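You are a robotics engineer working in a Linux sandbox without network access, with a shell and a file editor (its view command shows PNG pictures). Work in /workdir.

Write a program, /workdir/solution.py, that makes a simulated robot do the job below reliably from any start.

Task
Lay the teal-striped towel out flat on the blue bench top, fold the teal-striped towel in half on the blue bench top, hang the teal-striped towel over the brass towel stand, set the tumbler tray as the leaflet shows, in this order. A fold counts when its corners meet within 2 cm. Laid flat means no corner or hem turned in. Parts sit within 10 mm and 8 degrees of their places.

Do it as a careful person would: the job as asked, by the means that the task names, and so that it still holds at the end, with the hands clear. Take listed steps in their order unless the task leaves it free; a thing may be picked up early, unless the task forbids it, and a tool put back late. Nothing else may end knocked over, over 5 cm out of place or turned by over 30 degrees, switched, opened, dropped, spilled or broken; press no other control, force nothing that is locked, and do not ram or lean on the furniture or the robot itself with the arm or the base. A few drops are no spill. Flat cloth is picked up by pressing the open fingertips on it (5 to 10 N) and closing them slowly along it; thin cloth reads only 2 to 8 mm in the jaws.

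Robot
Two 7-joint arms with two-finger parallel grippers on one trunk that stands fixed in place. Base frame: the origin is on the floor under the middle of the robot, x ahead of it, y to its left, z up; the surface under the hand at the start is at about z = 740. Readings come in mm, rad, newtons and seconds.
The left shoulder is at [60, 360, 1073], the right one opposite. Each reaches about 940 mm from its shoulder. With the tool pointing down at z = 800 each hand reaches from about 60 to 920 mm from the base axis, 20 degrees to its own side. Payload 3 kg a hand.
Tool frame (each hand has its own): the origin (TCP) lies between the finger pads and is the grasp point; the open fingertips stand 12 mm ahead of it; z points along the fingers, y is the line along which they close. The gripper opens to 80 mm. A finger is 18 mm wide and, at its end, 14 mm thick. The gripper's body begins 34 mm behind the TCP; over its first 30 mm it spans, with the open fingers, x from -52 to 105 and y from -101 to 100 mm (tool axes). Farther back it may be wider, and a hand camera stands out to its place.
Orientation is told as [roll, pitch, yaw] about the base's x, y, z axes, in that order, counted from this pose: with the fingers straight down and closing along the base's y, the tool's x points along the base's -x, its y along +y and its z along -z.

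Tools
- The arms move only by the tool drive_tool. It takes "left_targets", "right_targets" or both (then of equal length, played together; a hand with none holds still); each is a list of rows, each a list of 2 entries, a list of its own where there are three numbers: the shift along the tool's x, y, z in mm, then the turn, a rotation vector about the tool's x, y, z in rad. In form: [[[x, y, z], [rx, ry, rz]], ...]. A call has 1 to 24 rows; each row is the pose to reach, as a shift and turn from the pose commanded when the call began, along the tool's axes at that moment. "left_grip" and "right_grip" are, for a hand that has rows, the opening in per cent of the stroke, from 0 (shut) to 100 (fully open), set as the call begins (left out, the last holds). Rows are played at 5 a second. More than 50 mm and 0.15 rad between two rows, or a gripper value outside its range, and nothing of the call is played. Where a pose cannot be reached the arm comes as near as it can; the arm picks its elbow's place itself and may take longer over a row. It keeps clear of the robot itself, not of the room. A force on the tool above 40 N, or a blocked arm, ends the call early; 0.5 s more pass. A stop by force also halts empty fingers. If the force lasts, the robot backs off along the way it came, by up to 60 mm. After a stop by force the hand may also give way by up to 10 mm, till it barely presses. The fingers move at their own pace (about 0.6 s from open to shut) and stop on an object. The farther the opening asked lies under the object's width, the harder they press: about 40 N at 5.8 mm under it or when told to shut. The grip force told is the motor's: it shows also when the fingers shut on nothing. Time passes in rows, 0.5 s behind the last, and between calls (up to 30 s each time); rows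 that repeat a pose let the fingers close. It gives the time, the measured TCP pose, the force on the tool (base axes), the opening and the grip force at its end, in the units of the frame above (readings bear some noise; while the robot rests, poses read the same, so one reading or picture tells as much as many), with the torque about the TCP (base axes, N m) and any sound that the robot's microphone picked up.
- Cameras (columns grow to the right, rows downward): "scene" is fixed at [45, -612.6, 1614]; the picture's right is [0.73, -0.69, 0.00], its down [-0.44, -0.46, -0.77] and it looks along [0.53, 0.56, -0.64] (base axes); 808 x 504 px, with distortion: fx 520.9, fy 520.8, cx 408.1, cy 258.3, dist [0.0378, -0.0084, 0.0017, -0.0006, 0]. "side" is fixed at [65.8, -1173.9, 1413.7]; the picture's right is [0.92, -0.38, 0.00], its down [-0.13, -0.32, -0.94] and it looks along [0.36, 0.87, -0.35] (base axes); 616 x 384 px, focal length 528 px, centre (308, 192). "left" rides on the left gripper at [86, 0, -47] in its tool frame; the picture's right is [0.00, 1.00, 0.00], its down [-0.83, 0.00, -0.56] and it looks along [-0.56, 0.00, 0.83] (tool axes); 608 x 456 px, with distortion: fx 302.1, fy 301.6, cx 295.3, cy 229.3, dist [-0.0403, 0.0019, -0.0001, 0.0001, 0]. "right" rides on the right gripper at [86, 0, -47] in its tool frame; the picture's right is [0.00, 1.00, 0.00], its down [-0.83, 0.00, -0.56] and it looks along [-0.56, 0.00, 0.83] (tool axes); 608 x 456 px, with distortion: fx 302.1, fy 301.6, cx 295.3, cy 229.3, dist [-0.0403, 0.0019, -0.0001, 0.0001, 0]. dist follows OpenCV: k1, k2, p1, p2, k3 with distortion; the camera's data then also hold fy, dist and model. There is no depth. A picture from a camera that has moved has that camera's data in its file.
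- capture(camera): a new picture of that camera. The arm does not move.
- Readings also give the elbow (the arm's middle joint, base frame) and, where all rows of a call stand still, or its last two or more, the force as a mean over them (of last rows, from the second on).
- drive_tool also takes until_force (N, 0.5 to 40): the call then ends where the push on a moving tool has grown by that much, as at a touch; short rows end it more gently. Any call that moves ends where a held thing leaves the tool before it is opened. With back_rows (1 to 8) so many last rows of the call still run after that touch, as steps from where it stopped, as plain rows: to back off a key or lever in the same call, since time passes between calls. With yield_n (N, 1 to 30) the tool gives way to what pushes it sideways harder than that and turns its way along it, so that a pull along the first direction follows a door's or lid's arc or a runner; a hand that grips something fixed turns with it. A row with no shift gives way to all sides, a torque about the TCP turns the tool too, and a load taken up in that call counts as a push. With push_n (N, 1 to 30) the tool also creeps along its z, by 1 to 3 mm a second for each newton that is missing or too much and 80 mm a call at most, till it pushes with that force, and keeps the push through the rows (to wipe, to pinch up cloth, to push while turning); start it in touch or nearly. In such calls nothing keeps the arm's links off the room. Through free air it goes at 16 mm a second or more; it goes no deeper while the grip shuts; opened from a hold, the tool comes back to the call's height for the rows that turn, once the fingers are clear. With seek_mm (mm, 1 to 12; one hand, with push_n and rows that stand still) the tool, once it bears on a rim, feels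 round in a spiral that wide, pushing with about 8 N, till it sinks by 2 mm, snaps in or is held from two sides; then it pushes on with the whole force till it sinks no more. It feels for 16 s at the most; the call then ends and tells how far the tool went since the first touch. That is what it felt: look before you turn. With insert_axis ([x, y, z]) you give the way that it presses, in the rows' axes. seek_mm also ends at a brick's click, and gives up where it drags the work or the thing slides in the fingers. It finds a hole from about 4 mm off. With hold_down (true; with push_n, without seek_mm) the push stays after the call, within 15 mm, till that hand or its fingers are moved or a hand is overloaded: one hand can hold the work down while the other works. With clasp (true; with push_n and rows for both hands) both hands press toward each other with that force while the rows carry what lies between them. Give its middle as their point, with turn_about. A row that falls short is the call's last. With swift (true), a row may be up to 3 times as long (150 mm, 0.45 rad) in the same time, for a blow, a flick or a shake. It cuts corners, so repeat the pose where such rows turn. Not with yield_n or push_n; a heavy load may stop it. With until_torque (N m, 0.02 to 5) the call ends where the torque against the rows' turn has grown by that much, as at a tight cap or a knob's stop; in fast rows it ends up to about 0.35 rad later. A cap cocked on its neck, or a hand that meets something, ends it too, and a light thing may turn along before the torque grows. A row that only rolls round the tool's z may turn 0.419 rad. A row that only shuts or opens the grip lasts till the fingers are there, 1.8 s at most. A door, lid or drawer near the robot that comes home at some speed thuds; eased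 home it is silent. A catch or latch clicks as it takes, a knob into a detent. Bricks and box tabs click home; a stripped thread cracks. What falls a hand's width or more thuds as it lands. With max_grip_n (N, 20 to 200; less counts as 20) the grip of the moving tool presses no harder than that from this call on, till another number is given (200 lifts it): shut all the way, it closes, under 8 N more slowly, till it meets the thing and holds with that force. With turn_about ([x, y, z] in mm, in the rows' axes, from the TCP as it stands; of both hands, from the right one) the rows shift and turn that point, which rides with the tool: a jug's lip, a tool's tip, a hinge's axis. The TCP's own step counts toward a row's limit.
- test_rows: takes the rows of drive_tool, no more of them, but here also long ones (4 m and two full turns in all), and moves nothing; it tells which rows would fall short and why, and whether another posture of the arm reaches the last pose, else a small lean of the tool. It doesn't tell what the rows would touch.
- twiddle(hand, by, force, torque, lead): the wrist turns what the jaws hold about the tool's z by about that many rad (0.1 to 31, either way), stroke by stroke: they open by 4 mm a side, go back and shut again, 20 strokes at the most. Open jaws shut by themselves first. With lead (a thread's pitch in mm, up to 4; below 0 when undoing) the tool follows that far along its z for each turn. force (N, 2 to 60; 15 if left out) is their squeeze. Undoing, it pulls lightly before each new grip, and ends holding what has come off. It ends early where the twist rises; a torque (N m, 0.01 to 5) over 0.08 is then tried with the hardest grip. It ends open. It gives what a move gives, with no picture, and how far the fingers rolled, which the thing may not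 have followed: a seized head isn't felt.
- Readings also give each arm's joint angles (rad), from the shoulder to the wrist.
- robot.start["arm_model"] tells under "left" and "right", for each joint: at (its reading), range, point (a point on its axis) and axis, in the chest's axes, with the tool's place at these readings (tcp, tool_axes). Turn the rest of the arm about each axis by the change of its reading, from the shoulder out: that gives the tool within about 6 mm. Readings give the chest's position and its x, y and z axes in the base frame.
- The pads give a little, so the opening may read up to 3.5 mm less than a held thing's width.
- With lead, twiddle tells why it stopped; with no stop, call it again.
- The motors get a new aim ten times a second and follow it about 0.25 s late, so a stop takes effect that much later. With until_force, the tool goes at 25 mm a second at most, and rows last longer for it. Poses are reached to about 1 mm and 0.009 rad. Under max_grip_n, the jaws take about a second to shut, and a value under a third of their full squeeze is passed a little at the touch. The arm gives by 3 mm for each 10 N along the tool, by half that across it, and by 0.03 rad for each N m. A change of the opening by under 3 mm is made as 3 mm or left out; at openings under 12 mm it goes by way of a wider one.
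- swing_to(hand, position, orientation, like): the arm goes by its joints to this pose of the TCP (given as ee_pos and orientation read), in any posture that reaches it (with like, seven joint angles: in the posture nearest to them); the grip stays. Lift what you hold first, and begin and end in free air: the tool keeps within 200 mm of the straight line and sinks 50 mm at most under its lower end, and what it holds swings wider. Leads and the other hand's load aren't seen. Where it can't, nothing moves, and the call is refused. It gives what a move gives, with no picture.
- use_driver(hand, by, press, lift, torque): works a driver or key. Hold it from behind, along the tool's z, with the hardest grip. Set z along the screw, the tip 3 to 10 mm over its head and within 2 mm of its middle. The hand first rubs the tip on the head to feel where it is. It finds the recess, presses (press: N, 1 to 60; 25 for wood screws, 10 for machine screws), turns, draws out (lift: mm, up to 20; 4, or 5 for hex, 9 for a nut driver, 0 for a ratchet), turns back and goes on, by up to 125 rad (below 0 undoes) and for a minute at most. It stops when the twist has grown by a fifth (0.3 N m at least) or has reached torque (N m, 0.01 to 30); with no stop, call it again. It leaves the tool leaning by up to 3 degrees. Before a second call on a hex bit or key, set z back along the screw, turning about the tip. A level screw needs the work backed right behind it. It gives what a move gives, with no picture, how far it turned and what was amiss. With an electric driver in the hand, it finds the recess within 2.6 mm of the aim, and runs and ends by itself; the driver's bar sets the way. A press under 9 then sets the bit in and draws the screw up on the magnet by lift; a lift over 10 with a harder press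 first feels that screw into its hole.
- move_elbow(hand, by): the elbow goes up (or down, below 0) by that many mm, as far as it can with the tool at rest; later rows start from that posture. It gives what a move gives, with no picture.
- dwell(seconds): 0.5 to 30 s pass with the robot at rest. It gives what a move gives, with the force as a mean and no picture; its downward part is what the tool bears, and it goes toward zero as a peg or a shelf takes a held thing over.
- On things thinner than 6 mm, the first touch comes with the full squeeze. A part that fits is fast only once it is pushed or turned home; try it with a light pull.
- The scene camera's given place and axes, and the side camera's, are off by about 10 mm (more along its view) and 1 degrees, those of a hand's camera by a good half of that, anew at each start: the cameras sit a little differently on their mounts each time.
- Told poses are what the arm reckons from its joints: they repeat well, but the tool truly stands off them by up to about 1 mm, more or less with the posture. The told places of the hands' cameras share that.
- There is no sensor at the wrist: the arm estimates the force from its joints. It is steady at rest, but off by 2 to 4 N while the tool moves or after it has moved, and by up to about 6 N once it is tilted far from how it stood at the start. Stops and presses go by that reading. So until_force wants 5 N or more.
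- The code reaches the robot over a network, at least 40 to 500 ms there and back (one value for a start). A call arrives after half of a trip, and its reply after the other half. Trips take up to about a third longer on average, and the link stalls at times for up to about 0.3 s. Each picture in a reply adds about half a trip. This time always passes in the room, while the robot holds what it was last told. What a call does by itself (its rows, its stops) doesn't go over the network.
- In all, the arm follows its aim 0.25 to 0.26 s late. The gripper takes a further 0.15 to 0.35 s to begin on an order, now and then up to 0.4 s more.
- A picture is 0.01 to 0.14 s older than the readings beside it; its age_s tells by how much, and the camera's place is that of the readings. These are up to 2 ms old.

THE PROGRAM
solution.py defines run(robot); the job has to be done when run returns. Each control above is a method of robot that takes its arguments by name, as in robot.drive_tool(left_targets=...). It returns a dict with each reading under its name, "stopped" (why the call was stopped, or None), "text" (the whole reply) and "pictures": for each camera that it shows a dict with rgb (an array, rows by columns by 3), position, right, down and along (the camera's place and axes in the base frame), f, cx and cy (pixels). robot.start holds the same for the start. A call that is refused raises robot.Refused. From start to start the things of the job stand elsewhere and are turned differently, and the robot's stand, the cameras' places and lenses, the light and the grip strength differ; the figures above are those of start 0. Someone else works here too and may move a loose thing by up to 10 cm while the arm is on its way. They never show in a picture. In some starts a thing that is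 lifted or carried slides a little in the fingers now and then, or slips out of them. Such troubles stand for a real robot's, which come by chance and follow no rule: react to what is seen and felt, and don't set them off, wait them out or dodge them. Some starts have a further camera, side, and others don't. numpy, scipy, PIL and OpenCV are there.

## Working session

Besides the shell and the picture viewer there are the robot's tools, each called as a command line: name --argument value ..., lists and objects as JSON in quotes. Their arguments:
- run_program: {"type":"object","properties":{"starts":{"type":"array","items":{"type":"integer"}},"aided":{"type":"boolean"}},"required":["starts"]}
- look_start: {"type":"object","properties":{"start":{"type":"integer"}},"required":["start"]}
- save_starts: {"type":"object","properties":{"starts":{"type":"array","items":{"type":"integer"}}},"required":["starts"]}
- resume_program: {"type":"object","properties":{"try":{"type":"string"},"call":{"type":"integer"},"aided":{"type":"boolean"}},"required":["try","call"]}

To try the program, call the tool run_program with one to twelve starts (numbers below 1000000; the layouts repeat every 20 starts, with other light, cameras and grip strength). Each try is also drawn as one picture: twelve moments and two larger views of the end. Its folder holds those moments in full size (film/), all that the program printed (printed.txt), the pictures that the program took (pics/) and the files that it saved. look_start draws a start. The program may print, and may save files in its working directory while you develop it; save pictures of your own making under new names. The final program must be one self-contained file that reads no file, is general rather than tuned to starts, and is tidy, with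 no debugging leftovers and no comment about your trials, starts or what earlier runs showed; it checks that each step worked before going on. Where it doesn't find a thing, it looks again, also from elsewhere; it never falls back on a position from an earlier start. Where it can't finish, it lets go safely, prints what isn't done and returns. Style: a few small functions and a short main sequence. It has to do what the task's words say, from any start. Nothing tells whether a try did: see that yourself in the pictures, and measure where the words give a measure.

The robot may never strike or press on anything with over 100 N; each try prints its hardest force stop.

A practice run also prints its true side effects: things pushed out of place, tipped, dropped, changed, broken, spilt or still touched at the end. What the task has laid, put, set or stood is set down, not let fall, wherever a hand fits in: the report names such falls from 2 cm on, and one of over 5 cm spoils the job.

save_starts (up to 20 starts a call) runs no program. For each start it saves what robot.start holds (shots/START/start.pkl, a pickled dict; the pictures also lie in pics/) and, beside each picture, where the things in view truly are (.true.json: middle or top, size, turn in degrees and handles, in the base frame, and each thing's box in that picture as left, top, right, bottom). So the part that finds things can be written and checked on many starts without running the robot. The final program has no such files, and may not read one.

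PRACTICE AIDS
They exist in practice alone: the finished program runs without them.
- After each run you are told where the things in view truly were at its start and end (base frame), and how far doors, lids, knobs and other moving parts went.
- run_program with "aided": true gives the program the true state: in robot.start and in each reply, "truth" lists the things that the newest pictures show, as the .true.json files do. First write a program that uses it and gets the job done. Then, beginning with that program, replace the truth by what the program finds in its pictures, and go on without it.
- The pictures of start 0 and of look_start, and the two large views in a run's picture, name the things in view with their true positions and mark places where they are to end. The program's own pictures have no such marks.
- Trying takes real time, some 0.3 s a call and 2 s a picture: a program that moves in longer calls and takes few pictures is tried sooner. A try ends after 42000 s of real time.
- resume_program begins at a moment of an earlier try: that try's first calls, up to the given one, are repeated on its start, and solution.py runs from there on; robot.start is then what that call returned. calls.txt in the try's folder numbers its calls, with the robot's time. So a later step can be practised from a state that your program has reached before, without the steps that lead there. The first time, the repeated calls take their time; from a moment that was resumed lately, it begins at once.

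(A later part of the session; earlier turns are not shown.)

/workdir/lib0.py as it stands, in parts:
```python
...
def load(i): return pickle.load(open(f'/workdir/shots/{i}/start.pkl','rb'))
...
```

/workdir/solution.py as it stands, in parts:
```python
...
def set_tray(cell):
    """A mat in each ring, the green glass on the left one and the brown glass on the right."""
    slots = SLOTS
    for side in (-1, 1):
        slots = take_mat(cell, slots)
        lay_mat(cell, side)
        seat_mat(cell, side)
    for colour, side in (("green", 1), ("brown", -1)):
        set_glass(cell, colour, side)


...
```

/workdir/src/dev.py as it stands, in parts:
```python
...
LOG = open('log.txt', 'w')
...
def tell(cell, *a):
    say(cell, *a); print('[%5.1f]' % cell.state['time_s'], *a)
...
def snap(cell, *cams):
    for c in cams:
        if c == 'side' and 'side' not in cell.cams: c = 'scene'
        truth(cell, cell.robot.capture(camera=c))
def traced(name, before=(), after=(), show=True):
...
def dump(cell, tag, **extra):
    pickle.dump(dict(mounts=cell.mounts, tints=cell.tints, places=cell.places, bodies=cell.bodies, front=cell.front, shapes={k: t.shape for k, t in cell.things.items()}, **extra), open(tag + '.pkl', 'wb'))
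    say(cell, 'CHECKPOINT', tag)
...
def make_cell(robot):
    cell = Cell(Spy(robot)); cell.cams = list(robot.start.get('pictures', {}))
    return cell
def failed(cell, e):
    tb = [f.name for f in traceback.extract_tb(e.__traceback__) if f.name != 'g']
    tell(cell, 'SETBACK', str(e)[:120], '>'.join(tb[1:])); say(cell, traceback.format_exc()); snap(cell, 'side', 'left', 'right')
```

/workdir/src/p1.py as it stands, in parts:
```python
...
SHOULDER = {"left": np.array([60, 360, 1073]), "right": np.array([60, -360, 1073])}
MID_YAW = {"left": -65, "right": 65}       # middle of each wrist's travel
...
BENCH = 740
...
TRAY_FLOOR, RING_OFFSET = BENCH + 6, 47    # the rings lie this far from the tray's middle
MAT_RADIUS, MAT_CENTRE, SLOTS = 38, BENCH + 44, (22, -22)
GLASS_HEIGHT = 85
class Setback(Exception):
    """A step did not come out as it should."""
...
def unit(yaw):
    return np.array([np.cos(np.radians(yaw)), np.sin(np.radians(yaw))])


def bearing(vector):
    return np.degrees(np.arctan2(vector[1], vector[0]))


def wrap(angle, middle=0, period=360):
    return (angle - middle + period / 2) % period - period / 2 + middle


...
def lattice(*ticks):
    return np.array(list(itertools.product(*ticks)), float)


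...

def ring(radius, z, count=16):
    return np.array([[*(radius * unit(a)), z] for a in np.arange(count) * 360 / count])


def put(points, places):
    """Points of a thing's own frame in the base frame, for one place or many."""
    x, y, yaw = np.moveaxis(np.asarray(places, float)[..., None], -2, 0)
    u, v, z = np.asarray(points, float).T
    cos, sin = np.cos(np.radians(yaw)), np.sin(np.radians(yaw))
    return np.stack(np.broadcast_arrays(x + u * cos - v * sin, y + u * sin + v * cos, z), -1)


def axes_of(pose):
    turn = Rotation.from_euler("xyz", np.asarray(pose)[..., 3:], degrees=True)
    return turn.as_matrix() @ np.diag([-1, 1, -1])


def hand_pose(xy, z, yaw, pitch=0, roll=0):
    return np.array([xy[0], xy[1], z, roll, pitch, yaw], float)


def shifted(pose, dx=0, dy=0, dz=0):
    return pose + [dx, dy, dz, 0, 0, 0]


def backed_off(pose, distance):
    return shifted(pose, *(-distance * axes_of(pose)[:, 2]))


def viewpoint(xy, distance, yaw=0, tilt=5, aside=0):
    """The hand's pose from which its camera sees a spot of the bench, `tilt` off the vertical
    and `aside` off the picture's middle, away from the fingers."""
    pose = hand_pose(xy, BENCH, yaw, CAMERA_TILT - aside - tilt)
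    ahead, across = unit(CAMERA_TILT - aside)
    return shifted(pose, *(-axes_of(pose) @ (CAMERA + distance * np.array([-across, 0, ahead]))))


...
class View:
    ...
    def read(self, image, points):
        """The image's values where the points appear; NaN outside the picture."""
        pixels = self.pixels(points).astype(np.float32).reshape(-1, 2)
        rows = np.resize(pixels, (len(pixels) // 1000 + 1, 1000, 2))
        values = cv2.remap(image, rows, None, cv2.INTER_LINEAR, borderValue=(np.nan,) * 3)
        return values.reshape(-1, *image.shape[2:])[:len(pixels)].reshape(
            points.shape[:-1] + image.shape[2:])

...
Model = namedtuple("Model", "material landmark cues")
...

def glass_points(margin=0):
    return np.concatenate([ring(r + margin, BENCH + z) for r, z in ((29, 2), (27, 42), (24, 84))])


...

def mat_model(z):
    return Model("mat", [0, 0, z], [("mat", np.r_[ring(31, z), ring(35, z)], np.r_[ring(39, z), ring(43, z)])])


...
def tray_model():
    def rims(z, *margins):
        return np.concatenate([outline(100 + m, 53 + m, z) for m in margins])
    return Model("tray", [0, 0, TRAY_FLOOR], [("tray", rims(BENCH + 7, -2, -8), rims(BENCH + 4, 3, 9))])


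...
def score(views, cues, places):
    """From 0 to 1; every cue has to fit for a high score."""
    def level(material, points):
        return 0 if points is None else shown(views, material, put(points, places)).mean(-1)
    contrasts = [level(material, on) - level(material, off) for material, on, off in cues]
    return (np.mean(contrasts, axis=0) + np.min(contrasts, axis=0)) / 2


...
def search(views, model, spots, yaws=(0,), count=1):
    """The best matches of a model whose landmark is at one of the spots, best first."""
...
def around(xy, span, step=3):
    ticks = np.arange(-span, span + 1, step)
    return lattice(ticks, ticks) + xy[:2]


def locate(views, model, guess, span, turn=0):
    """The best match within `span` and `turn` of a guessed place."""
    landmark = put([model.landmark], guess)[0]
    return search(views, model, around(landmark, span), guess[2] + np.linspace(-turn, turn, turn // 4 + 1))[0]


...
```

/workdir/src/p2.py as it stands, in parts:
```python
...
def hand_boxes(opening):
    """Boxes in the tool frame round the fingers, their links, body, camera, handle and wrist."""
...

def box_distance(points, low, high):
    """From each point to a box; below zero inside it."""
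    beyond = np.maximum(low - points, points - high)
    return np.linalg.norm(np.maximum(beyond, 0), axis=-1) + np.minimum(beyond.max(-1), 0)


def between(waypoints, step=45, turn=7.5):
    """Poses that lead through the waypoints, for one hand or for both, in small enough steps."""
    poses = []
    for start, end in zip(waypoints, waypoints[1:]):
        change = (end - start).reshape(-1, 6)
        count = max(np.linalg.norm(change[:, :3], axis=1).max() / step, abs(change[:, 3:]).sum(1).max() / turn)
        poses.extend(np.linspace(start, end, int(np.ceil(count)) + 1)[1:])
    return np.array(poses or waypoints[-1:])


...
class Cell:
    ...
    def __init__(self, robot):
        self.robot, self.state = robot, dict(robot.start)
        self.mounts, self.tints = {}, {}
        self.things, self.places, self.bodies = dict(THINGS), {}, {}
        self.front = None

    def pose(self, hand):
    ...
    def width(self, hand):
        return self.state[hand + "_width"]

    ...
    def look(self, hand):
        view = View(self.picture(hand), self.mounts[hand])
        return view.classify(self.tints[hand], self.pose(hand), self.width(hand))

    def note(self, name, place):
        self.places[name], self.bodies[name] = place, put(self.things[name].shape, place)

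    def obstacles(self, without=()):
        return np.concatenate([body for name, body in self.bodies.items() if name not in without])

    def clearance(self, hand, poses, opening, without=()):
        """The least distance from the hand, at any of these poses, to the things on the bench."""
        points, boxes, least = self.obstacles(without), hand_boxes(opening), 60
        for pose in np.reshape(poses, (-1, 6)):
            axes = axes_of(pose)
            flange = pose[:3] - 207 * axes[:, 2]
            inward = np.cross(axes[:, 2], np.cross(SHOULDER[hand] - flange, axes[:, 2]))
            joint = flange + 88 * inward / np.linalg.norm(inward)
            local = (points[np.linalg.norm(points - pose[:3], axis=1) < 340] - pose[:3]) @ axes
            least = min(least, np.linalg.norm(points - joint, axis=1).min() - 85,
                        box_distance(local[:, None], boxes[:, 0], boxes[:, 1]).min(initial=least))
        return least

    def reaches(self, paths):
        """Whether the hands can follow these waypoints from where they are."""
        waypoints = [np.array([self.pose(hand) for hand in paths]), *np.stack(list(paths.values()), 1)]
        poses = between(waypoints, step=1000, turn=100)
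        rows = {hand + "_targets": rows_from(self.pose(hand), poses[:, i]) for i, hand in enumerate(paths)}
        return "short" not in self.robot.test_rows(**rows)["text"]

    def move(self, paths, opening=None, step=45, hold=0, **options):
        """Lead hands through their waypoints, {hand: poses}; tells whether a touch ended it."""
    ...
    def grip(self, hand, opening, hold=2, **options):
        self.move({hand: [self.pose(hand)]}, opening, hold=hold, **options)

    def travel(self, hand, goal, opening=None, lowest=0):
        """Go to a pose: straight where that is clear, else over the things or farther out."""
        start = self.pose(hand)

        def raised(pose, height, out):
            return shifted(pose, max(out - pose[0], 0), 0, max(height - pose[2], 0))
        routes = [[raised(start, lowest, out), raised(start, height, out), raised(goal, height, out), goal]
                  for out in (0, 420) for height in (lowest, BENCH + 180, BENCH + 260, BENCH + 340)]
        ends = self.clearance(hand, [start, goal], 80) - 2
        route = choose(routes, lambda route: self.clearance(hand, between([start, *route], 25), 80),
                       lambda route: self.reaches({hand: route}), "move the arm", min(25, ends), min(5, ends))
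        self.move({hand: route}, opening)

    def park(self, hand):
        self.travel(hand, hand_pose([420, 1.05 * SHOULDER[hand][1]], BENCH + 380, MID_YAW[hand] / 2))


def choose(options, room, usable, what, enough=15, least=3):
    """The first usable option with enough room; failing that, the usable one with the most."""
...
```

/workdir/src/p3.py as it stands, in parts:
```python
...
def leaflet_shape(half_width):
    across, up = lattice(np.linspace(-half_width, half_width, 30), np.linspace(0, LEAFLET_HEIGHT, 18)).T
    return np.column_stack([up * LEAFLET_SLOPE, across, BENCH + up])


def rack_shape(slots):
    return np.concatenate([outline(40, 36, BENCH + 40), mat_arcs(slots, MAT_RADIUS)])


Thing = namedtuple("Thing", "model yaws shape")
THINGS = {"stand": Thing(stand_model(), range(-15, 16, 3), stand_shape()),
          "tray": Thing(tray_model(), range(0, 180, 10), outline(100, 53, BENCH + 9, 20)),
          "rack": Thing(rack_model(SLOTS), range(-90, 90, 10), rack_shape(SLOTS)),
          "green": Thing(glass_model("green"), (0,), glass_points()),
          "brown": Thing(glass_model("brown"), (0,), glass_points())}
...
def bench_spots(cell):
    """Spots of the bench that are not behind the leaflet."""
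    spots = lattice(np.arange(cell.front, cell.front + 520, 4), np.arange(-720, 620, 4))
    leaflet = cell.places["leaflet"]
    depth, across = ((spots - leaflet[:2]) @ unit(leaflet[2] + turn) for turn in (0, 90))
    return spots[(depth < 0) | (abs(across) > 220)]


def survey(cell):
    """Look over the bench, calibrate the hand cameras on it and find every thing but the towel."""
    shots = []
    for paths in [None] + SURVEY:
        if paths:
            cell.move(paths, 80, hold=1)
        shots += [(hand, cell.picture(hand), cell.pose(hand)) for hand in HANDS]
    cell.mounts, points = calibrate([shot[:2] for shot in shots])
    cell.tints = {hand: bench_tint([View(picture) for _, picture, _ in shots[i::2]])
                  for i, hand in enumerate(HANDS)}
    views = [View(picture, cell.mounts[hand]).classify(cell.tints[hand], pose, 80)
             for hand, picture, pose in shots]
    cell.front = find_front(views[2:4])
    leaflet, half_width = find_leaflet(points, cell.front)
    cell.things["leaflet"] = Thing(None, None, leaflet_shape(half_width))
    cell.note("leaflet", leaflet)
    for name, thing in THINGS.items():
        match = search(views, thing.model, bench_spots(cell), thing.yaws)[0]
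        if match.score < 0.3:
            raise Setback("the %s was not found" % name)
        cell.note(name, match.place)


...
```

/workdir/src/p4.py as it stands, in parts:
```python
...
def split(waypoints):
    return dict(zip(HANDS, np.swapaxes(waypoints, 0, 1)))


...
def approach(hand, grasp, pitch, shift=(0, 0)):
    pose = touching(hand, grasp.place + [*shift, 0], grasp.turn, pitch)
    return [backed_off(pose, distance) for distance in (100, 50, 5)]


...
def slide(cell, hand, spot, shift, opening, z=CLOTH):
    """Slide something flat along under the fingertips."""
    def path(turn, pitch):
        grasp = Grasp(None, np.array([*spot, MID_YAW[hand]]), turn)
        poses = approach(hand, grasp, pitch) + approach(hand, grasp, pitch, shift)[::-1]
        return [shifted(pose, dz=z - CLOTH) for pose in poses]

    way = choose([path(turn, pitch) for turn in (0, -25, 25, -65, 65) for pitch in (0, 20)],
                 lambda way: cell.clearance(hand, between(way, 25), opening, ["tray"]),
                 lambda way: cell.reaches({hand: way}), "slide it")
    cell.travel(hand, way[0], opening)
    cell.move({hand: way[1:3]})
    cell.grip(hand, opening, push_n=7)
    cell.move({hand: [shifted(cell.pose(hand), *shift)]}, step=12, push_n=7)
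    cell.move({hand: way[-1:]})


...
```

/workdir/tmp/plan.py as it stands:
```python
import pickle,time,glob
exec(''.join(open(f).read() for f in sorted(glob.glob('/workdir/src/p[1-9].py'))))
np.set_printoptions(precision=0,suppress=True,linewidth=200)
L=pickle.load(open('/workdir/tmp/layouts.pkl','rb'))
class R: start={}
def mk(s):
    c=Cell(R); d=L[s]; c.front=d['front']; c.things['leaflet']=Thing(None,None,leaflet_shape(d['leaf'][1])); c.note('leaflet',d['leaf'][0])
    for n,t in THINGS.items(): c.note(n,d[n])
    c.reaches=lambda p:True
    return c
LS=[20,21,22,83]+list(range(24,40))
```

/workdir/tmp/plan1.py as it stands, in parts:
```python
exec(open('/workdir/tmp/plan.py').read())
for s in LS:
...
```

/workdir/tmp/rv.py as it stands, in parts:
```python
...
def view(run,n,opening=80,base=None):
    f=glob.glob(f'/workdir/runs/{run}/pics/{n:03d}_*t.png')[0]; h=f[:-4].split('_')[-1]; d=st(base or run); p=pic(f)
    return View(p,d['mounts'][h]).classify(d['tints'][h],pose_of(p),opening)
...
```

```bash
cd /workdir
python3 - <<'EOF'
p='/workdir/src/p1.py'; s=open(p).read()
s=s.replace('''def ring(radius, z, count=16):
    return np.array([[*(radius * unit(a)), z] for a in np.arange(count) * 360 / count])
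''','''def ring(radius, z, angles=range(0, 360, 20)):
    return np.array([[*(radius * unit(angle)), z] for angle in angles])
''')
a=s.index("def glass_points"); b=s.index("def mat_model")
s=s[:a]+'''def glass_radius(from_mouth):
    return np.interp(from_mouth, [0, GLASS_HEIGHT], [29.5, 23.7])


def glass_points(margin=0):
    return np.concatenate([ring(glass_radius(z) + margin, BENCH + z) for z in (2, 42, 84)])


def glass_model(colour):
    return Model(colour, [0, 0, BENCH + 42], [(colour, glass_points(-3), None)])


def standing_model(colour, z):
    """The outline of a glass that stands mouth down at a height, seen along its x."""
    def silhouette(margin):
        sides = [ring(glass_radius(up) + margin, z + up, (-90, 90)) for up in range(25, 80, 10)]
        return np.concatenate([ring(glass_radius(85) + margin, z + 85, range(-90, 91, 10)), *sides])
    return Model(colour, [0, 0, z + 85], [(colour, np.r_[silhouette(-2), silhouette(-6)], np.r_[silhouette(2), silhouette(6)])])


def lying_model(colour):
    """The outline of a glass that lies with its mouth toward its x, seen from above."""
    def silhouette(margin):
        sides = [[GLASS_HEIGHT / 2 - up, side * (glass_radius(up) + margin), BENCH + glass_radius(up)]
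                 for up in range(5, 85, 5) for side in (1, -1)]
        ends = lattice(np.array([1, -1]) * (GLASS_HEIGHT / 2 + 2 * margin), range(-18, 19, 6), [BENCH + 27])
        return np.r_[sides, ends]
    return Model(colour, [0, 0, BENCH + 27], [(colour, np.r_[silhouette(-2), silhouette(-6)], np.r_[silhouette(2), silhouette(6)])])


def mat_arcs(slots, *radii):
    return np.array([[r * c, slot, MAT_CENTRE + r * s] for slot in slots for r in radii
                     for c, s in map(unit, range(0, 181, 18))]).reshape(-1, 3)


def rack_model(slots):
    return Model("warm", [0, 0, BENCH + 20], [("mat", mat_arcs(slots, 27, 31, 35), mat_arcs(slots, 39, 43))])


def rim_model():
    """A standing mat, seen edge on."""
    return Model("mat", [0, 0, MAT_CENTRE + 36], [("mat", mat_arcs((-2, 0, 2), 36), mat_arcs((-7, -5, 5, 7), 36))])


'''+s[b:]
open(p,'w').write(s)

p='/workdir/src/p2.py'; s=open(p).read()
a=s.index("    def clearance"); b=s.index("    def reaches")
s=s[:a]+'''    def clearance(self, hand, poses, opening, without=()):
        """The least room that the hand and its load have at any of these poses, both from the
        things on the bench and from the pose where the elbow is fully bent."""
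        points, boxes, least = self.obstacles(without), hand_boxes(opening), 60
        for pose in np.reshape(poses, (-1, 6)):
            axes = axes_of(pose)
            flange = pose[:3] - 207 * axes[:, 2]
            inward = np.cross(axes[:, 2], np.cross(SHOULDER[hand] - flange, axes[:, 2]))
            wrist = flange + 88 * inward / np.linalg.norm(inward)
            near = points[np.linalg.norm(points - pose[:3], axis=1) < 340] - pose[:3]
            least = min(least, np.linalg.norm(points - wrist, axis=1).min() - 85,
                        (np.linalg.norm(SHOULDER[hand] - wrist) - 150) / 4,
                        box_distance((near @ axes)[:, None], boxes[:, 0], boxes[:, 1]).min(initial=least))
            if self.loaded and hand == "right":
                least = box_distance(near, *LOAD).min(initial=least)
        return least

'''+s[b:]
s=s.replace("        self.front = None\n","        self.front, self.loaded = None, False\n")
s=s.replace('''def box_distance(''','''LOAD = np.array([[-34, -34, -72], [34, 34, 22]])      # round a mat or glass in the fingers


def box_distance(''',1)
a=s.index("    def travel"); b=s.index("    def park")
s=s[:a]+'''    def route(self, hand, poses):
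        """The lowest clear way to the first of these poses from which the arm can follow the rest."""
        start, goal = self.pose(hand), poses[0]

        def via(pose, height, out=0):
            radial = pose[:2] - SHOULDER[hand][:2]
            return shifted(pose, *(max(out - np.linalg.norm(radial), 0) * unit(bearing(radial))), max(height - pose[2], 0))
        middle = (start + goal) / 2
        routes = [[via(start, height, out), via(middle, height, 1.1 * out), via(goal, height, out), goal]
                  for height in (0, BENCH + 180, BENCH + 260, BENCH + 340) for out in (0, 360)]
        opening = self.width(hand)
        ends = self.clearance(hand, [start, goal], opening) - 2
        rooms = np.array([self.clearance(hand, between([start, *route], 25), opening) for route in routes])
        order = np.argsort(-np.minimum(rooms, min(25, ends)), kind="stable")
        return next((routes[i] for i in order[rooms[order] >= min(5, ends)][:3]
                     if self.reaches({hand: routes[i] + list(poses[1:])})), None)

    def travel(self, hand, goal, opening=None):
        route = self.route(hand, [goal])
        if route is None:
            raise Setback("there is no room to move the arm")
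        self.move({hand: route}, opening)

    def best_way(self, hand, ways, opening, what, without=(), enough=15):
        """Of several lists of waypoints, the first that has room and is in reach."""
        return choose(ways, lambda way: self.clearance(hand, between(way, 25), opening, without),
                      lambda way: self.route(hand, way), what, enough)

'''+s[b:]
s=s.replace("    return np.array(poses or waypoints[-1:])","    return np.array(poses or waypoints[-1:])")
open(p,'w').write(s)
EOF
cat > tmp/a.py <<'EOF'
exec(open('/workdir/tmp/rv.py').read())
ims=[]
for run,n,col,g in [('021_start100',98,'green',(539,-311)),('021_start100',102,'green',(539,-311)),('021_start102',132,'brown',(661,-440)),('021_start102',136,'brown',(661,-440)),('021_start102',118,'green',(431,-288)),('021_start102',109,'green',(565,-385)),('021_start106',90,'green',(466,-537)),('021_start106',99,'green',(520,-600)),('021_start106',99,'brown',(641,-543))]:
    v=view(run,n,0 if n==99 else 80); b=bearing(np.array(g)-v.origin[:2]); t=time.time()
    m=locate([v],standing_model(col,BENCH),np.array([*g,b]),90,24); m2=search([v],lying_model(col),around(np.array(g),90,4),range(0,360,15))[0]
    m3=score([v],lying_model(col).cues,m2.place+[0,0,180])
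    print(run,n,col,g,m.place,'%.2f'%m.score,'lying',m2.place,'%.2f %.2f'%(m2.score,m3),'%.1fs'%(time.time()-t))
for run,n,g in [('021_start101',26,(712,-178,21)),('021_start101',36,(712,-178,21)),('021_start101',46,(712,-180,21)),('021_start101',82,(727,-218,20)),('021_start102',24,(688,-315,1)),('021_start102',58,(690,-347,-7)),('021_start100',24,(558,-178,-3))]:
    v=view(run,n,24); m=locate([v],rim_model(),np.array(g,float),12,8); print(run,n,g,m.place,'%.2f'%m.score, 'lateral %.1f'%((m.place[:2]-g[:2])@unit(g[2]+90)))
EOF
python3 tmp/a.py
```

```text
021_start100 98 green (539, -311) [ 538.6 -313.7   55.2] 0.85 lying [ 555.8 -304.5   37.1] 0.62 0.49 0.1s
021_start100 102 green (539, -311) [ 539.  -312.6   45.5] 0.88 lying [ 548.6 -302.2   18.3] 0.55 0.44 0.1s
021_start102 132 brown (661, -440) [ 660.4 -440.8    4.6] 0.87 lying [ 676.6 -435.8   40.1] 0.61 0.52 0.1s
021_start102 136 brown (661, -440) [ 662.4 -439.1   28.4] 0.89 lying [ 673.7 -435.    40.9] 0.56 0.49 0.1s
021_start102 118 green (431, -288) [ 501.9 -217.1   66.2] 0.37 lying [ 437.  -307.7  279.7] 0.42 0.38 0.2s
021_start102 109 green (565, -385) [ 565.  -385.4   24. ] 0.82 lying [ 579.8 -387.    10.8] 0.59 0.42 0.1s
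021_start106 90 green (466, -537) [ 464.4 -541.6   55.3] 0.89 lying [ 481.2 -532.8   27.2] 0.64 0.46 0.1s
021_start106 99 green (520, -600) [ 481.6 -609.8   21.3] 0.45 lying [ 514.1 -604.4  126. ] 0.79 0.54 0.1s
021_start106 99 brown (641, -543) [ 598.1 -548.9  -26.1] 0.41 lying [ 638.2 -544.4    9.8] 0.51 0.36 0.1s
021_start101 26 (712, -178, 21) [ 709.  -184.    19.2] 0.86 lateral -4.5
021_start101 36 (712, -178, 21) [ 712.4 -182.9   19.7] 0.91 lateral -4.7
021_start101 46 (712, -180, 21) [ 712.6 -183.1   20. ] 0.92 lateral -3.1
021_start101 82 (727, -218, 20) [ 727.7 -224.    19.4] 0.91 lateral -5.9
021_start102 24 (688, -315, 1) [ 688.6 -318.    -0.4] 0.92 lateral -3.0
021_start102 58 (690, -347, -7) [ 689.  -353.    -0.4] 0.78 lateral -6.1
021_start100 24 (558, -178, -3) [ 558.  -181.    -4.3] 0.92 lateral -3.0
```

```bash
cd /workdir && cat > src/p6.py <<'EOF'


# ------------------------------------------------------------ setting the tray

HOVER = BENCH + 180                        # the hand looks at a thing from this height
MAT_REACH, MAT_LEAN = 72, 43               # from the fingers to a held mat's lower edge; its lean
GLASS_GRIP, GLASS_PITCH = 63, 15           # the grip's distance from a glass's mouth; the hand's lean
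YAWS = sorted(range(-60, 181, 15), key=lambda yaw: abs(yaw - 30))


def glance(cell, xy, distance, yaw):
    """The right camera's slanted view of a spot, if possible along a yaw."""
    ways = [[viewpoint(xy, distance + extra, other, 25, 10)]
            for extra in (0, 120) for other in sorted(YAWS, key=lambda other: abs(other - yaw))]
    cell.travel("right", cell.best_way("right", ways, 80, "look at the bench", enough=25)[0])
    return cell.look("right")


def find(cell, name, models, span):
    """Look for a thing round its noted place, from one side after another, and note it anew.
    Gives the number of the model that fits best, and the view."""
    spots = bench_spots(cell)
    spots = spots[np.linalg.norm(spots - cell.places[name][:2], axis=1) < span]
    for distance, yaw in ((180 + span, 30), (420, 100), (420, -40), (520, 170)):
        view = glance(cell, cell.places[name], distance, yaw)
        matches = [search([view], model, spots, range(0, 360, 15))[0] for model in models]
        best = np.argmax([match.score for match in matches])
        if matches[best].score > 0.55:
            cell.note(name, matches[best].place)
            return best, view
    raise Setback("the %s was not found" % name)


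def hover_over(cell, poses, opening, name):
    """Bring the hand over the first of the poses that it can go down to; gives that and the view."""
    ways = [[shifted(pose, dz=HOVER - pose[2]), pose] for pose in poses]
    above, pose = cell.best_way("right", ways, opening, "take the " + name, [name])
    cell.travel("right", above, opening)
    return pose, cell.look("right")


def pick_up(cell, name, pose, width):
    cell.move({"right": [shifted(pose, dz=40)]})
    if cell.move({"right": [pose]}, until_force=8):
        cell.move({"right": [shifted(cell.pose("right"), dz=1.5)]})
    cell.grip("right", 0, max_grip_n=30)
    if abs(cell.width("right") - width) > 4:
        raise Setback("the fingers missed the " + name)
    cell.load = name
    cell.bodies.pop(name, None)
    cell.move({"right": [shifted(pose, dz=50)]}, step=20)


def set_down(cell, poses, opening):
    """Carry the load to the first of the poses that has room, and lower it until it touches."""
    name, cell.load = cell.load, None
    try:
        above, pose = cell.best_way("right", [[shifted(pose, dz=45), pose] for pose in poses], opening,
                                    "set the %s down" % name, ["tray"])
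    finally:
        cell.load = name
    cell.travel("right", above)
    cell.move({"right": [shifted(pose, dz=20)]}, step=15)
    if not cell.move({"right": [shifted(pose, dz=-20)]}, step=4, until_force=5):
        raise Setback("the %s did not touch down" % name)
    cell.note(name, pose[[0, 1, 5]])
    cell.load = None


def open_and_rise(cell, opening):
    cell.grip("right", opening)
    pose = backed_off(cell.pose("right"), 40)
    cell.move({"right": [pose, shifted(pose, dz=40)]}, step=20)


def ring_spot(cell, side):
    """The middle of the tray's left (1) or right (-1) ring."""
    tray = cell.places["tray"]
    return tray[:2] + side * RING_OFFSET * unit(wrap(tray[2], 90, 180))


def take_racked_mat(cell):
    """Take a mat out of the rack by its faces."""
    height = MAT_CENTRE + MAT_REACH - MAT_RADIUS
    for slot in SLOTS:
        place = np.array([*put([[0, slot, 0]], cell.places["rack"])[0, :2], cell.places["rack"][2]])
        poses = [hand_pose(place, height, wrap(place[2], middle, 180)) for middle in (20, 160, -60)]
        pose, view = hover_over(cell, poses, 24, "rack")
        place, fit = locate([view], rim_model(), pose[[0, 1, 5]], 12, 8)
        if fit > 0.5:
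            return pick_up(cell, "mat", hand_pose(place, height, place[2]), 5)
    find(cell, "rack", [rack_model(SLOTS), rack_model(SLOTS[:1])], 150)
    raise Setback("the rack has been moved")


def lay_mat(cell, spot):
    """Stand the mat's edge in a ring, leaning, and let it sink flat on the opening fingers."""
    edges = [hand_pose(spot + MAT_RADIUS * unit(yaw + 90 * lean), TRAY_FLOOR + 2, yaw, 0, lean * MAT_LEAN)
             for yaw in YAWS for lean in (1, -1)]
    set_down(cell, [backed_off(edge, MAT_REACH) for edge in edges], 76)
    cell.move({"right": [shifted(cell.pose("right"), dz=1.5)]}, 40, hold=3)
    cell.grip("right", 76)
    cell.move({"right": [backed_off(cell.pose("right"), 24)]}, step=6)
    cell.move({"right": [shifted(cell.pose("right"), dz=60)]})


def move_fallen_mat(cell, spot):
    """Take a mat that lies flat by its rim, and put it in a ring."""
    try:
        find(cell, "mat", [mat_model(BENCH + 6, cell), mat_model(MAT_TOP + 3, cell)], 250)
    except Setback:
        del cell.bodies["mat"]
        raise
    pose, view = hover_over(cell, [hand_pose(cell.places["mat"], BENCH + 11, yaw) for yaw in YAWS], 80, "mat")
    pose[:2] = max((locate([view], mat_model(z), cell.places["mat"], 15) for z in (BENCH + 6, MAT_TOP + 3)),
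                   key=lambda match: match.score).place[:2]
    pick_up(cell, "mat", pose, 2 * MAT_RADIUS - 1)
    set_down(cell, [hand_pose(spot, MAT_TOP + 9, yaw) for yaw in YAWS], 80)
    open_and_rise(cell, 80)


def mat_step(cell, side):
    """Tells whether a ring has its mat; if not, does the next thing toward that."""
    view = find(cell, "tray", [tray_model()], 120)[1]
    spot = ring_spot(cell, side)
    place, fit = locate([view], mat_model(MAT_TOP), np.array([*spot, 0]), 24)
    if fit > 0.45:
        cell.bodies.pop("mat", None)
        if np.linalg.norm(spot - place[:2]) < 5:
            return True
        slide(cell, "right", place[:2], spot - place[:2], 0, MAT_TOP + 2)
    elif "mat" in cell.bodies:
        move_fallen_mat(cell, spot)
    else:
        take_racked_mat(cell)
        lay_mat(cell, spot)
    return False


def stand_up(cell, colour):
    """Pick up a glass that lies on its side and stand it mouth down on a free spot."""
    place = cell.places[colour]
    spot = put([[GLASS_HEIGHT / 2 - GLASS_GRIP, 0, 0]], place)[0]
    poses = [hand_pose(spot, BENCH + glass_radius(GLASS_GRIP), wrap(place[2] + turn, MID_YAW["right"]), pitch)
             for turn, pitch in ((180, 52), (0, -24))]
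    pose = hover_over(cell, poses, 80, colour)[0]
    pick_up(cell, colour, pose, 50)
    pitch = pose[4] - np.sign(pose[4]) * 94
    cell.move({"right": [shifted(pose, dz=HOVER - pose[2])]})
    free = lattice(cell.front + np.array([220, 140]), cell.places["tray"][1] + np.array([260, 340, 180]), YAWS[::2])
    set_down(cell, [hand_pose(place, BENCH + GLASS_GRIP, place[2], pitch) for place in free], 80)
    open_and_rise(cell, 80)


def glass_step(cell, colour, side):
    """Tells whether a glass stands on its mat; if not, does the next thing toward that."""
    find(cell, "tray", [tray_model()], 120)
    spot, floors = ring_spot(cell, side), (BENCH, MAT_TOP)
    best = find(cell, colour, [standing_model(colour, z) for z in floors] + [lying_model(colour)], 160)[0]
    if best == 2:
        return stand_up(cell, colour)
    if np.linalg.norm(cell.places[colour][:2] - spot) < 45:
        best = 1
    poses = [hand_pose(cell.places[colour], floors[best] + GLASS_GRIP, yaw, GLASS_PITCH) for yaw in YAWS]
    pose, view = hover_over(cell, poses, 80, colour)
    place, fit = locate([view], standing_model(colour, floors[best]), pose[[0, 1, 5]], 15, 16)
    if fit < 0.55:
        raise Setback("the %s glass has been moved" % colour)
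    if np.linalg.norm(place[:2] - spot) < 6:
        return True
    pick_up(cell, colour, hand_pose(place, pose[2], pose[5], GLASS_PITCH), 50)
    set_down(cell, [hand_pose(spot, MAT_TOP + GLASS_GRIP, yaw, GLASS_PITCH) for yaw in YAWS], 72)
    open_and_rise(cell, 72)
    return False


def put_back(cell):
    """After a setback: set down what the right hand still holds, or note where it fell."""
    pose = cell.pose("right")
    if cell.load:
        if cell.width("right") > 2:
            cell.move({"right": [shifted(pose, dz=BENCH - pose[2])]}, step=5, until_force=6)
        cell.note(cell.load, pose[[0, 1, 5]])
        cell.load = None
    if cell.pose("right")[2] < HOVER - 40:
        open_and_rise(cell, min(cell.width("right") + 22, 80))


def persist(cell, step, *args):
    """Repeat a step until it tells that its work is done."""
    reason = "it kept coming out wrong"
    for _ in range(9):
        try:
            if step(cell, *args):
                return
        except Setback as setback:
            reason = setback
            put_back(cell)
    raise Setback(reason)


def set_tray(cell):
    """A mat in each ring, the green glass on the left one and the brown glass on the right."""
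    for side in (-1, 1):
        persist(cell, mat_step, side)
    cell.bodies["rack"] = put(rack_shape(()), cell.places["rack"])
    for colour, side in (("green", 1), ("brown", -1), ("green", 1)):
        persist(cell, glass_step, colour, side)
EOF
python3 - <<'EOF'
p='/workdir/src/p1.py'; s=open(p).read()
s=s.replace("MAT_RADIUS, MAT_CENTRE, SLOTS = 38, BENCH + 44, (22, -22)","MAT_RADIUS, MAT_TOP = 38, TRAY_FLOOR + 6\nMAT_CENTRE, SLOTS = BENCH + 44, (22, -22)  # where the mats stand in their rack")
open(p,'w').write(s)
p='/workdir/src/p2.py'; s=open(p).read()
s=s.replace("self.front, self.loaded = None, False","self.front, self.load = None, None").replace('if self.loaded and hand == "right":','if self.load and hand == "right":')
open(p,'w').write(s)
p='/workdir/src/p6.py'; s=open(p).read()
s=s.replace("[mat_model(BENCH + 6, cell), mat_model(MAT_TOP + 3, cell)], 250)","[mat_model(BENCH + 6), mat_model(MAT_TOP + 3)], 250, cell.filled)")
s=s.replace("def find(cell, name, models, span):","def find(cell, name, models, span, taken=()):")
s=s.replace("""< span]
    for distance""","""< span]
    for spot in taken:
        spots = spots[np.linalg.norm(spots - spot, axis=1) > MAT_RADIUS + 10]
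    for distance""")
s=s.replace("def move_fallen_mat(cell, spot):","def move_fallen_mat(cell, spot, taken):").replace("250, cell.filled)","250, taken)")
s=s.replace("move_fallen_mat(cell, spot)\n","move_fallen_mat(cell, spot, [ring_spot(cell, other) for other in filled])\n").replace("def mat_step(cell, side):","def mat_step(cell, side, filled):")
s=s.replace("""    for side in (-1, 1):
        persist(cell, mat_step, side)
""","""    persist(cell, mat_step, -1, [])
    persist(cell, mat_step, 1, [-1])
""")
open(p,'w').write(s)
p='/workdir/src/p3.py'; s=open(p).read()
s=s.replace('''    cell.things["leaflet"] = Thing(None, None, leaflet_shape(half_width))
''','''    cell.shapes["leaflet"] = leaflet_shape(half_width)
''')
open(p,'w').write(s)
p='/workdir/src/p2.py'; s=open(p).read()
s=s.replace("self.things, self.places, self.bodies = dict(THINGS), {}, {}","self.shapes = {name: thing.shape for name, thing in THINGS.items()}\n        self.shapes[\"mat\"] = ring(MAT_RADIUS, BENCH + 6)\n        self.places, self.bodies = {}, {}").replace("put(self.things[name].shape, place)","put(self.shapes[name], place)")
open(p,'w').write(s)
p='/workdir/src/p4.py'; s=open(p).read()
s=s.replace('''    way = choose([path(turn, pitch) for turn in (0, -25, 25, -65, 65) for pitch in (0, 20)],
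                 lambda way: cell.clearance(hand, between(way, 25), opening, ["tray"]),
                 lambda way: cell.reaches({hand: way}), "slide it")
''','''    ways = [path(turn, pitch) for turn in (0, -25, 25, -65, 65) for pitch in (0, 20)]
    way = cell.best_way(hand, ways, opening, "slide it", ["tray"])
''')
open(p,'w').write(s)
p='/workdir/src/dev.py'; s=open(p).read()
s=s.replace("shapes={k: t.shape for k, t in cell.things.items()}","shapes=cell.shapes")
s+='''_search = search
def search(views, model, spots, yaws=(0,), count=1):
    m = _search(views, model, spots, yaws, count)
    if len(yaws) == 24: print('    search', model.material, '->', np.array2string(m[0].place, precision=1), '%.2f' % m[0].score, file=LOG, flush=True)
    return m
def restore(robot, f):
    cell = make_cell(robot); d = pickle.load(open(f, 'rb'))
    for k in 'mounts tints places bodies front shapes'.split():
        if k in d: setattr(cell, k, d[k])
    cell.shapes.setdefault('mat', ring(MAT_RADIUS, BENCH + 6)); cell.cams = ['side']
    return cell, d
'''
open(p,'w').write(s)
p='/workdir/tmp/plan.py'; s=open(p).read()
s=s.replace("c.things['leaflet']=Thing(None,None,leaflet_shape(d['leaf'][1]))","c.shapes['leaflet']=leaflet_shape(d['leaf'][1])")
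open(p,'w').write(s)
EOF
cat > src/t.py <<'EOF'
for n in 'survey pick_up set_down slide mat_step glass_step stand_up'.split(): traced(n)
_put_back = put_back
def put_back(cell):
    import sys; e = sys.exc_info()[1]; tell(cell, 'setback:', str(e)[:90], '>'.join(f.name for f in traceback.extract_tb(e.__traceback__) if f.name != 'g')); snap(cell, 'side'); _put_back(cell)
def run(robot):
    cell = make_cell(robot)
    try:
        survey(cell); dump(cell, 'survey')
        cell.park('left')
        set_tray(cell); cell.park('right'); tell(cell, 'DONE')
    except Exception as e:
        failed(cell, e)
EOF
./make.sh src/dev.py src/t.py
```

```text
1268 solution.py
```

run_program --starts '[100,101,105,106,109,110,111,119]' --aided true

```text
start 100: the program ran to its end; ended at 157 s after 151 calls; force stops 0; side effects: none; picture: runs/022_start100/film.png
truly, at the start (base frame, mm): 
truly, at the end (base frame, mm): teal-striped towel middle [509.0, 91.0, 760.0], its own corners [[378.0, 19.0, 743.0], [495.0, 62.0, 743.0], [607.0, 95.0, 773.0], [415.0, 238.0, 743.0]], 32% lying open; blue bench top top [615.0, 20.0, 740.0], turned -90.0 degrees; tumbler tray middle [405.0, -219.0, 744.0], turned -82.0 degrees; round mat middle [413.0, -264.0, 749.0], turned -56.0 degrees; tooth glass middle [398.0, -173.0, 795.0], turned -113.0 degrees; round mat middle [399.0, -171.0, 749.0], turned -63.0 degrees; tooth glass middle [413.0, -266.0, 795.0], turned -138.0 degrees; coaster rack middle [556.0, -212.0, 757.0], turned -91.0 degrees
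[157.0] DONE

start 101: the program ran to its end; ended at 197 s after 151 calls; force stops 0; side effects: none; picture: runs/022_start101/film.png
truly, at the start (base frame, mm): 
truly, at the end (base frame, mm): teal-striped towel middle [603.0, 19.0, 761.0], its own corners [[493.0, -56.0, 759.0], [604.0, -32.0, 743.0], [701.0, 19.0, 747.0], [513.0, 172.0, 746.0]], 30% lying open; blue bench top top [715.0, 20.0, 740.0], turned -90.0 degrees; tumbler tray middle [479.0, -163.0, 744.0], turned 85.0 degrees; round mat middle [474.0, -212.0, 749.0], turned 115.0 degrees; tooth glass middle [485.0, -114.0, 795.0], turned -55.0 degrees; round mat middle [481.0, -116.0, 749.0], turned 113.0 degrees; tooth glass middle [476.0, -210.0, 795.0], turned -143.0 degrees
[196.9] DONE

start 105: the program ran to its end; ended at 196 s after 189 calls; force stops 0; side effects: none; picture: runs/022_start105/film.png
truly, at the start (base frame, mm): 
truly, at the end (base frame, mm): teal-striped towel middle [429.0, -128.0, 760.0], its own corners [[303.0, -219.0, 743.0], [432.0, -178.0, 743.0], [590.0, -46.0, 743.0], [319.0, 11.0, 744.0]], 36% lying open; blue bench top top [565.0, -130.0, 740.0], turned -90.0 degrees; tumbler tray middle [319.0, -377.0, 744.0], turned -95.0 degrees; round mat middle [317.0, -423.0, 749.0], turned -112.0 degrees; tooth glass middle [324.0, -328.0, 795.0], turned -71.0 degrees; round mat middle [323.0, -332.0, 749.0], turned 100.0 degrees; tooth glass middle [315.0, -422.0, 795.0], turned 140.0 degrees; coaster rack middle [450.0, -353.0, 757.0], turned -59.0 degrees
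[ 86.5] setback: the fingers missed the green persist>glass_step>pick_up
[196.3] DONE

start 106: the program ran to its end; ended at 168 s after 164 calls; force stops 0; side effects: none; picture: runs/022_start106/film.png
truly, at the start (base frame, mm): 
truly, at the end (base frame, mm): teal-striped towel middle [391.0, -60.0, 760.0], its own corners [[273.0, -131.0, 760.0], [377.0, -81.0, 743.0], [484.0, -65.0, 745.0], [317.0, 102.0, 743.0]], 32% lying open; blue bench top top [565.0, -130.0, 740.0], turned -90.0 degrees; tumbler tray middle [331.0, -587.0, 744.0], turned 69.0 degrees; round mat middle [315.0, -632.0, 749.0], turned 115.0 degrees; tooth glass middle [349.0, -542.0, 795.0], turned -88.0 degrees; round mat middle [348.0, -545.0, 749.0], turned 116.0 degrees; tooth glass middle [314.0, -632.0, 795.0], turned -159.0 degrees; coaster rack middle [409.0, -441.0, 757.0], turned -115.0 degrees
[ 57.7] setback: the rack has been moved persist>mat_step>take_racked_mat
[167.6] DONE

start 109: the program ran to its end; ended at 105 s after 85 calls; force stops 0; side effects: set coaster1 is still touched; picture: runs/022_start109/film.png
truly, at the start (base frame, mm): 
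truly, at the end (base frame, mm): 
[ 76.2] setback: the rack has been moved persist>mat_step>take_racked_mat
[101.8] setback: an arm did not reach its pose persist>mat_step>lay_mat>set_down>travel>move
[103.6] SETBACK an arm did not reach its pose set_tray>persist>put_back>put_back>move

start 110: the program ran to its end; ended at 157 s after 151 calls; force stops 0; side effects: none; picture: runs/022_start110/film.png
truly, at the start (base frame, mm): 
truly, at the end (base frame, mm): teal-striped towel middle [418.0, -53.0, 761.0], its own corners [[328.0, -169.0, 743.0], [419.0, -86.0, 742.0], [516.0, -14.0, 764.0], [281.0, 56.0, 743.0]], 32% lying open; blue bench top top [565.0, -130.0, 740.0], turned -90.0 degrees; tumbler tray middle [309.0, -570.0, 744.0], turned 106.0 degrees; round mat middle [324.0, -617.0, 749.0], turned 114.0 degrees; tooth glass middle [298.0, -524.0, 796.0], turned -97.0 degrees; round mat middle [293.0, -521.0, 751.0], turned 116.0 degrees; tooth glass middle [323.0, -616.0, 795.0], turned -137.0 degrees; coaster rack middle [528.0, -385.0, 757.0], turned -79.0 degrees
[156.7] DONE

start 111: the program ran to its end; ended at 237 s after 222 calls; force stops 0; side effects: none; picture: runs/022_start111/film.png
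truly, at the start (base frame, mm): 
truly, at the end (base frame, mm): teal-striped towel middle [386.0, 153.0, 761.0], its own corners [[249.0, 93.0, 743.0], [371.0, 129.0, 743.0], [480.0, 143.0, 751.0], [306.0, 308.0, 745.0]], 31% lying open; blue bench top top [565.0, 70.0, 740.0], turned -90.0 degrees; tumbler tray middle [305.0, -231.0, 744.0], turned 88.0 degrees; round mat middle [305.0, -279.0, 749.0], turned 115.0 degrees; tooth glass middle [309.0, -181.0, 795.0], turned -87.0 degrees; round mat middle [308.0, -184.0, 749.0], turned 117.0 degrees; tooth glass middle [304.0, -278.0, 795.0], turned -179.0 degrees
[179.4] setback: the fingers missed the brown persist>glass_step>pick_up
[236.6] DONE

start 119: the program ran to its end; ended at 223 s after 189 calls; force stops 0; side effects: none; picture: runs/022_start119/film.png
truly, at the start (base frame, mm): 
truly, at the end (base frame, mm): teal-striped towel middle [419.0, -3.0, 760.0], its own corners [[303.0, -96.0, 743.0], [408.0, -34.0, 743.0], [514.0, 14.0, 757.0], [306.0, 141.0, 744.0]], 33% lying open; blue bench top top [565.0, -80.0, 740.0], turned -90.0 degrees; tumbler tray middle [343.0, -443.0, 744.0], turned -85.0 degrees; round mat middle [349.0, -489.0, 749.0], turned 117.0 degrees; tooth glass middle [342.0, -395.0, 795.0], turned -97.0 degrees; round mat middle [341.0, -398.0, 749.0], turned 100.0 degrees; tooth glass middle [350.0, -492.0, 795.0], turned -138.0 degrees; coaster rack middle [475.0, -339.0, 757.0], turned -77.0 degrees; tray leaflet middle [756.0, -329.0, 873.0], turned -96.0 degrees
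[ 64.7] setback: the rack has been moved persist>mat_step>take_racked_mat
[223.1] DONE
```

```bash
cd /workdir; cat > lg.sh <<'EOF'
#!/bin/bash
# lg.sh run  -> condensed log
cut -c1-${2:-210} /workdir/runs/$1/log.txt | sed 's/cpu 0\.[0-9]//; s/  */ /g; s/; the commanded pose.*\[/ [/; s/(1 is at the shoulder)//' | grep -v '^ File\|^ [a-z_.]*(\|^ r = \|^ return\|\^\^\|~~~\|^ raise\|^$\|as much as was asked'
EOF
chmod +x lg.sh; ./lg.sh 022_start105 | sed 's/L \[[^]]*\] [0-9.]* //' | sed -n '/glass_step\|search green/,$p' | head -30; echo; ./lg.sh 022_start111 | sed 's/L \[[^]]*\] [0-9.]* //' | grep -B8 -A8 "missed"; echo;  ./lg.sh 022_start109 | sed 's/L \[[^]]*\] [0-9.]* //' | tail -22; ./lg.sh 022_start106 | sed 's/L \[[^]]*\] [0-9.]* //' | head -24
```

```text
 search green -> [ 347.1 -564. 58.8] 0.86
 search green -> [ 339.3 -568.8 64.4] 0.84
 search green -> [ 363.8 -552.4 27.3] 0.65
 locate green [ 347. -564. 30.] 15 -> [ 348.1 -564.1 57.6] 0.94
[ 86.5] setback: the fingers missed the green persist>glass_step>pick_up
 search tray -> [ 319.7 -375.7 85.1] 0.81
 search green -> [ 261.9 -583.1 76.2] 0.90
 search green -> [ 259.2 -587.3 80.6] 0.87
 search green -> [ 265.8 -577.1 243.5] 0.51
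 locate green [ 262. -583. 30.] 15 -> [ 261.3 -582.8 54. ] 0.93
[103.6] pick_up green R [ 260. -583. 853. 0. 15. 30.] 50.0 
[110.5] set_down R [ 324. -329. 814. 0. 15. 30.] 50.0 
[113.5] glass_step green False R [ 333. -324. 893. 0. 15. 30.] 72.0 
 search tray -> [ 320.3 -376. 84.2] 0.70
 search green -> [ 318.9 -323.1 107.6] 0.86
 search green -> [ 325.3 -330.4 100.5] 0.88
 search green -> [ 302.8 -304.9 138.9] 0.60
 locate green [ 325. -330. 30.] 15 -> [ 323.8 -330.1 54.8] 0.88
[127.1] glass_step green True R [ 325. -330. 920. -0. 15. 30.] 80.0 
 search tray -> [ 320. -376. 84.5] 0.70
 search brown -> [ 624.2 -447.9 5.6] 0.88
 search brown -> [ 615.5 -451.1 -7.6] 0.86
 search brown -> [ 640.1 -439.9 30.9] 0.69
 locate brown [ 624. -448. 180.] 15 -> [ 627.2 -448.3 164. ] 0.76
[147.4] pick_up brown R [ 628. -448. 853. 0. 15. 180.] 50.8 
 no reach: right hand would fall short: row 4, 5 (row 4: the arm would meet the robot's body; short by 41.0 mm and 2.758 rad; another posture of the arm reaches the last pose)
 no reach: right hand would fall short: row 4, 5, 6 (row 4: joint 7 at its end ; short by 9.0 mm and 1.326 rad; another posture of the arm reaches the last pose)
 no reach: right hand would fall short: row 5, 6, 7 (row 5: joint 4, 7 at its end ; short by 44.0 mm and 2.88 rad; another posture of the arm reaches the last pose)
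 no reach: right hand would fall short: row 4, 5 (row 4: the arm would meet the robot's body; short by 39.0 mm and 2.635 rad; another posture of the arm reaches the last pose)
 no reach: right hand would fall short: row 4, 5, 6 (row 4: joint 2, 7 at its end ; short by 7.0 mm and 1.047 rad; another posture of the arm reaches the last pose)

 search green -> [ 324.4 -193.2 318.9] 0.67
 locate green [ 308. -176. 30.] 15 -> [ 306.8 -179.8 10.3] 0.81
[159.4] glass_step green True R [ 308. -177. 920. 0. 15. 30.] 80.0 
 search tray -> [ 305.6 -229.6 88.1] 0.71
 search brown -> [ 499.1 -359.1 66. ] 0.88
 search brown -> [ 491.7 -364. 68.8] 0.88
 search brown -> [ 515.2 -347.1 33.3] 0.68
 locate brown [ 492. -364. 30.] 15 -> [ 491.1 -359.6 0.1] 0.84
[179.4] setback: the fingers missed the brown persist>glass_step>pick_up
[179.4] TRUTH [[249.0, 93.0, 743.0], [371.0, 129.0, 743.0], [480.0, 143.0, 751.0], [306.0, 308.0, 745.0]] 0.31 798.0
 search tray -> [ 305.2 -229.3 88.6] 0.71
 search brown -> [ 534.8 -289.5 70.7] 0.93
 search brown -> [ 525.1 -298.9 76.6] 0.91
 search brown -> [ 567.4 -258.7 44.6] 0.71
 locate brown [ 535. -289. 30.] 15 -> [ 536.9 -286.5 52.6] 0.82
[203.6] pick_up brown R [ 537. -287. 853. 0. 15. 30.] 50.5 
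[209.7] set_down R [ 304. -277. 815. 0. 15. -30.] 50.5 

 locate mat [ 514. -123. -27.] 12 -> [0. 0. 0.] 0.00
 search warm -> [ 459.9 -205.2 25.3] 0.26
 search warm -> [ 459.9 -205.2 205.3] 0.52
 search warm -> [ 469.9 -215.1 159.5] 0.17
 search warm -> [ 449.6 -215.8 164.3] 0.26
 search warm -> [ 443.7 -208.6 3.1] 0.45
 search warm -> [ 442.5 -210.6 187.4] 0.88
[ 76.2] setback: the rack has been moved persist>mat_step>take_racked_mat
 search tray -> [ 301.7 -297. 82.8] 0.78
 locate mat [ 308. -250. 0.] 24 -> [0. 0. 0.] 0.00
 locate mat [ 445. -232. 187.] 12 -> [ 448.3 -226. 187.4] 0.86
[ 94.2] pick_up mat R [ 448. -226. 868. 0. -0. 188.] 5.1 
 no reach: right hand would fall short: row 4, 5 (row 4: joint 5, 6 at its end ; short by 5.0 mm and 0.14 rad; another posture of the arm reaches the last pose)
[101.8] setback: an arm did not reach its pose persist>mat_step>lay_mat>set_down>travel>move
[103.6] SETBACK an arm did not reach its pose set_tray>persist>put_back>put_back>move
[103.6] Traceback (most recent call last):
 if step(cell, *args):
<run_path>.Setback: an arm did not reach its pose
During handling of the above exception, another exception occurred:
Traceback (most recent call last):
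<run_path>.Setback: an arm did not reach its pose
[ 10.4] survey R [ 535. -346. 1097. -0. 2. 60.] 80.1 cpu 3.1
[ 10.4] CHECKPOINT survey
 search tray -> [ 329.8 -587.1 68.6] 0.86
 locate mat [ 313. -631. 0.] 24 -> [0. 0. 0.] 0.00
 locate mat [ 403. -325. -17.] 12 -> [ 401.6 -324. -18.1] 0.91
[ 30.0] pick_up mat R [ 402. -324. 868. -0. -0. -18.] 5.2 
[ 37.5] set_down R [ 318. -640. 800. 43. 0. 30.] 5.2 
[ 43.8] mat_step False R [ 326. -654. 879. 43. 0. 30.] 76.3 
 search tray -> [ 330.1 -587.4 68.4] 0.78
 locate mat [ 313. -631. 0.] 24 -> [ 316.5 -633.3 0. ] 0.74
[ 46.1] mat_step True R [ 296. -607. 966. -0. -1. 30.] 76.3 
 search tray -> [ 329.7 -587. 69.2] 0.79
 locate mat [ 346. -543. 0.] 24 -> [0. 0. 0.] 0.00
 locate mat [ 403. -325. -17.] 12 -> [0. 0. 0.] 0.00
 locate mat [ 390. -367. -17.] 12 -> [0. 0. 0.] 0.00
 search warm -> [ 412.4 -439.9 152.7] 0.34
 search warm -> [ 412.4 -439.9 152.7] 0.68
[ 57.7] setback: the rack has been moved persist>mat_step>take_racked_mat
 search tray -> [ 329.9 -586.4 68.7] 0.80
 locate mat [ 347. -543. 0.] 24 -> [0. 0. 0.] 0.00
 locate mat [ 402. -459. -27.] 12 -> [ 395.7 -460.9 -25.4] 0.81
[ 71.7] pick_up mat R [ 396. -461. 868. 0. -0. -25.] 5.2 
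[ 79.1] set_down R [ 352. -553. 799. 43. -0. 30.] 5.2 
[ 85.0] mat_step False R [ 361. -566. 878. 43. -0. 30.] 76.3 
```

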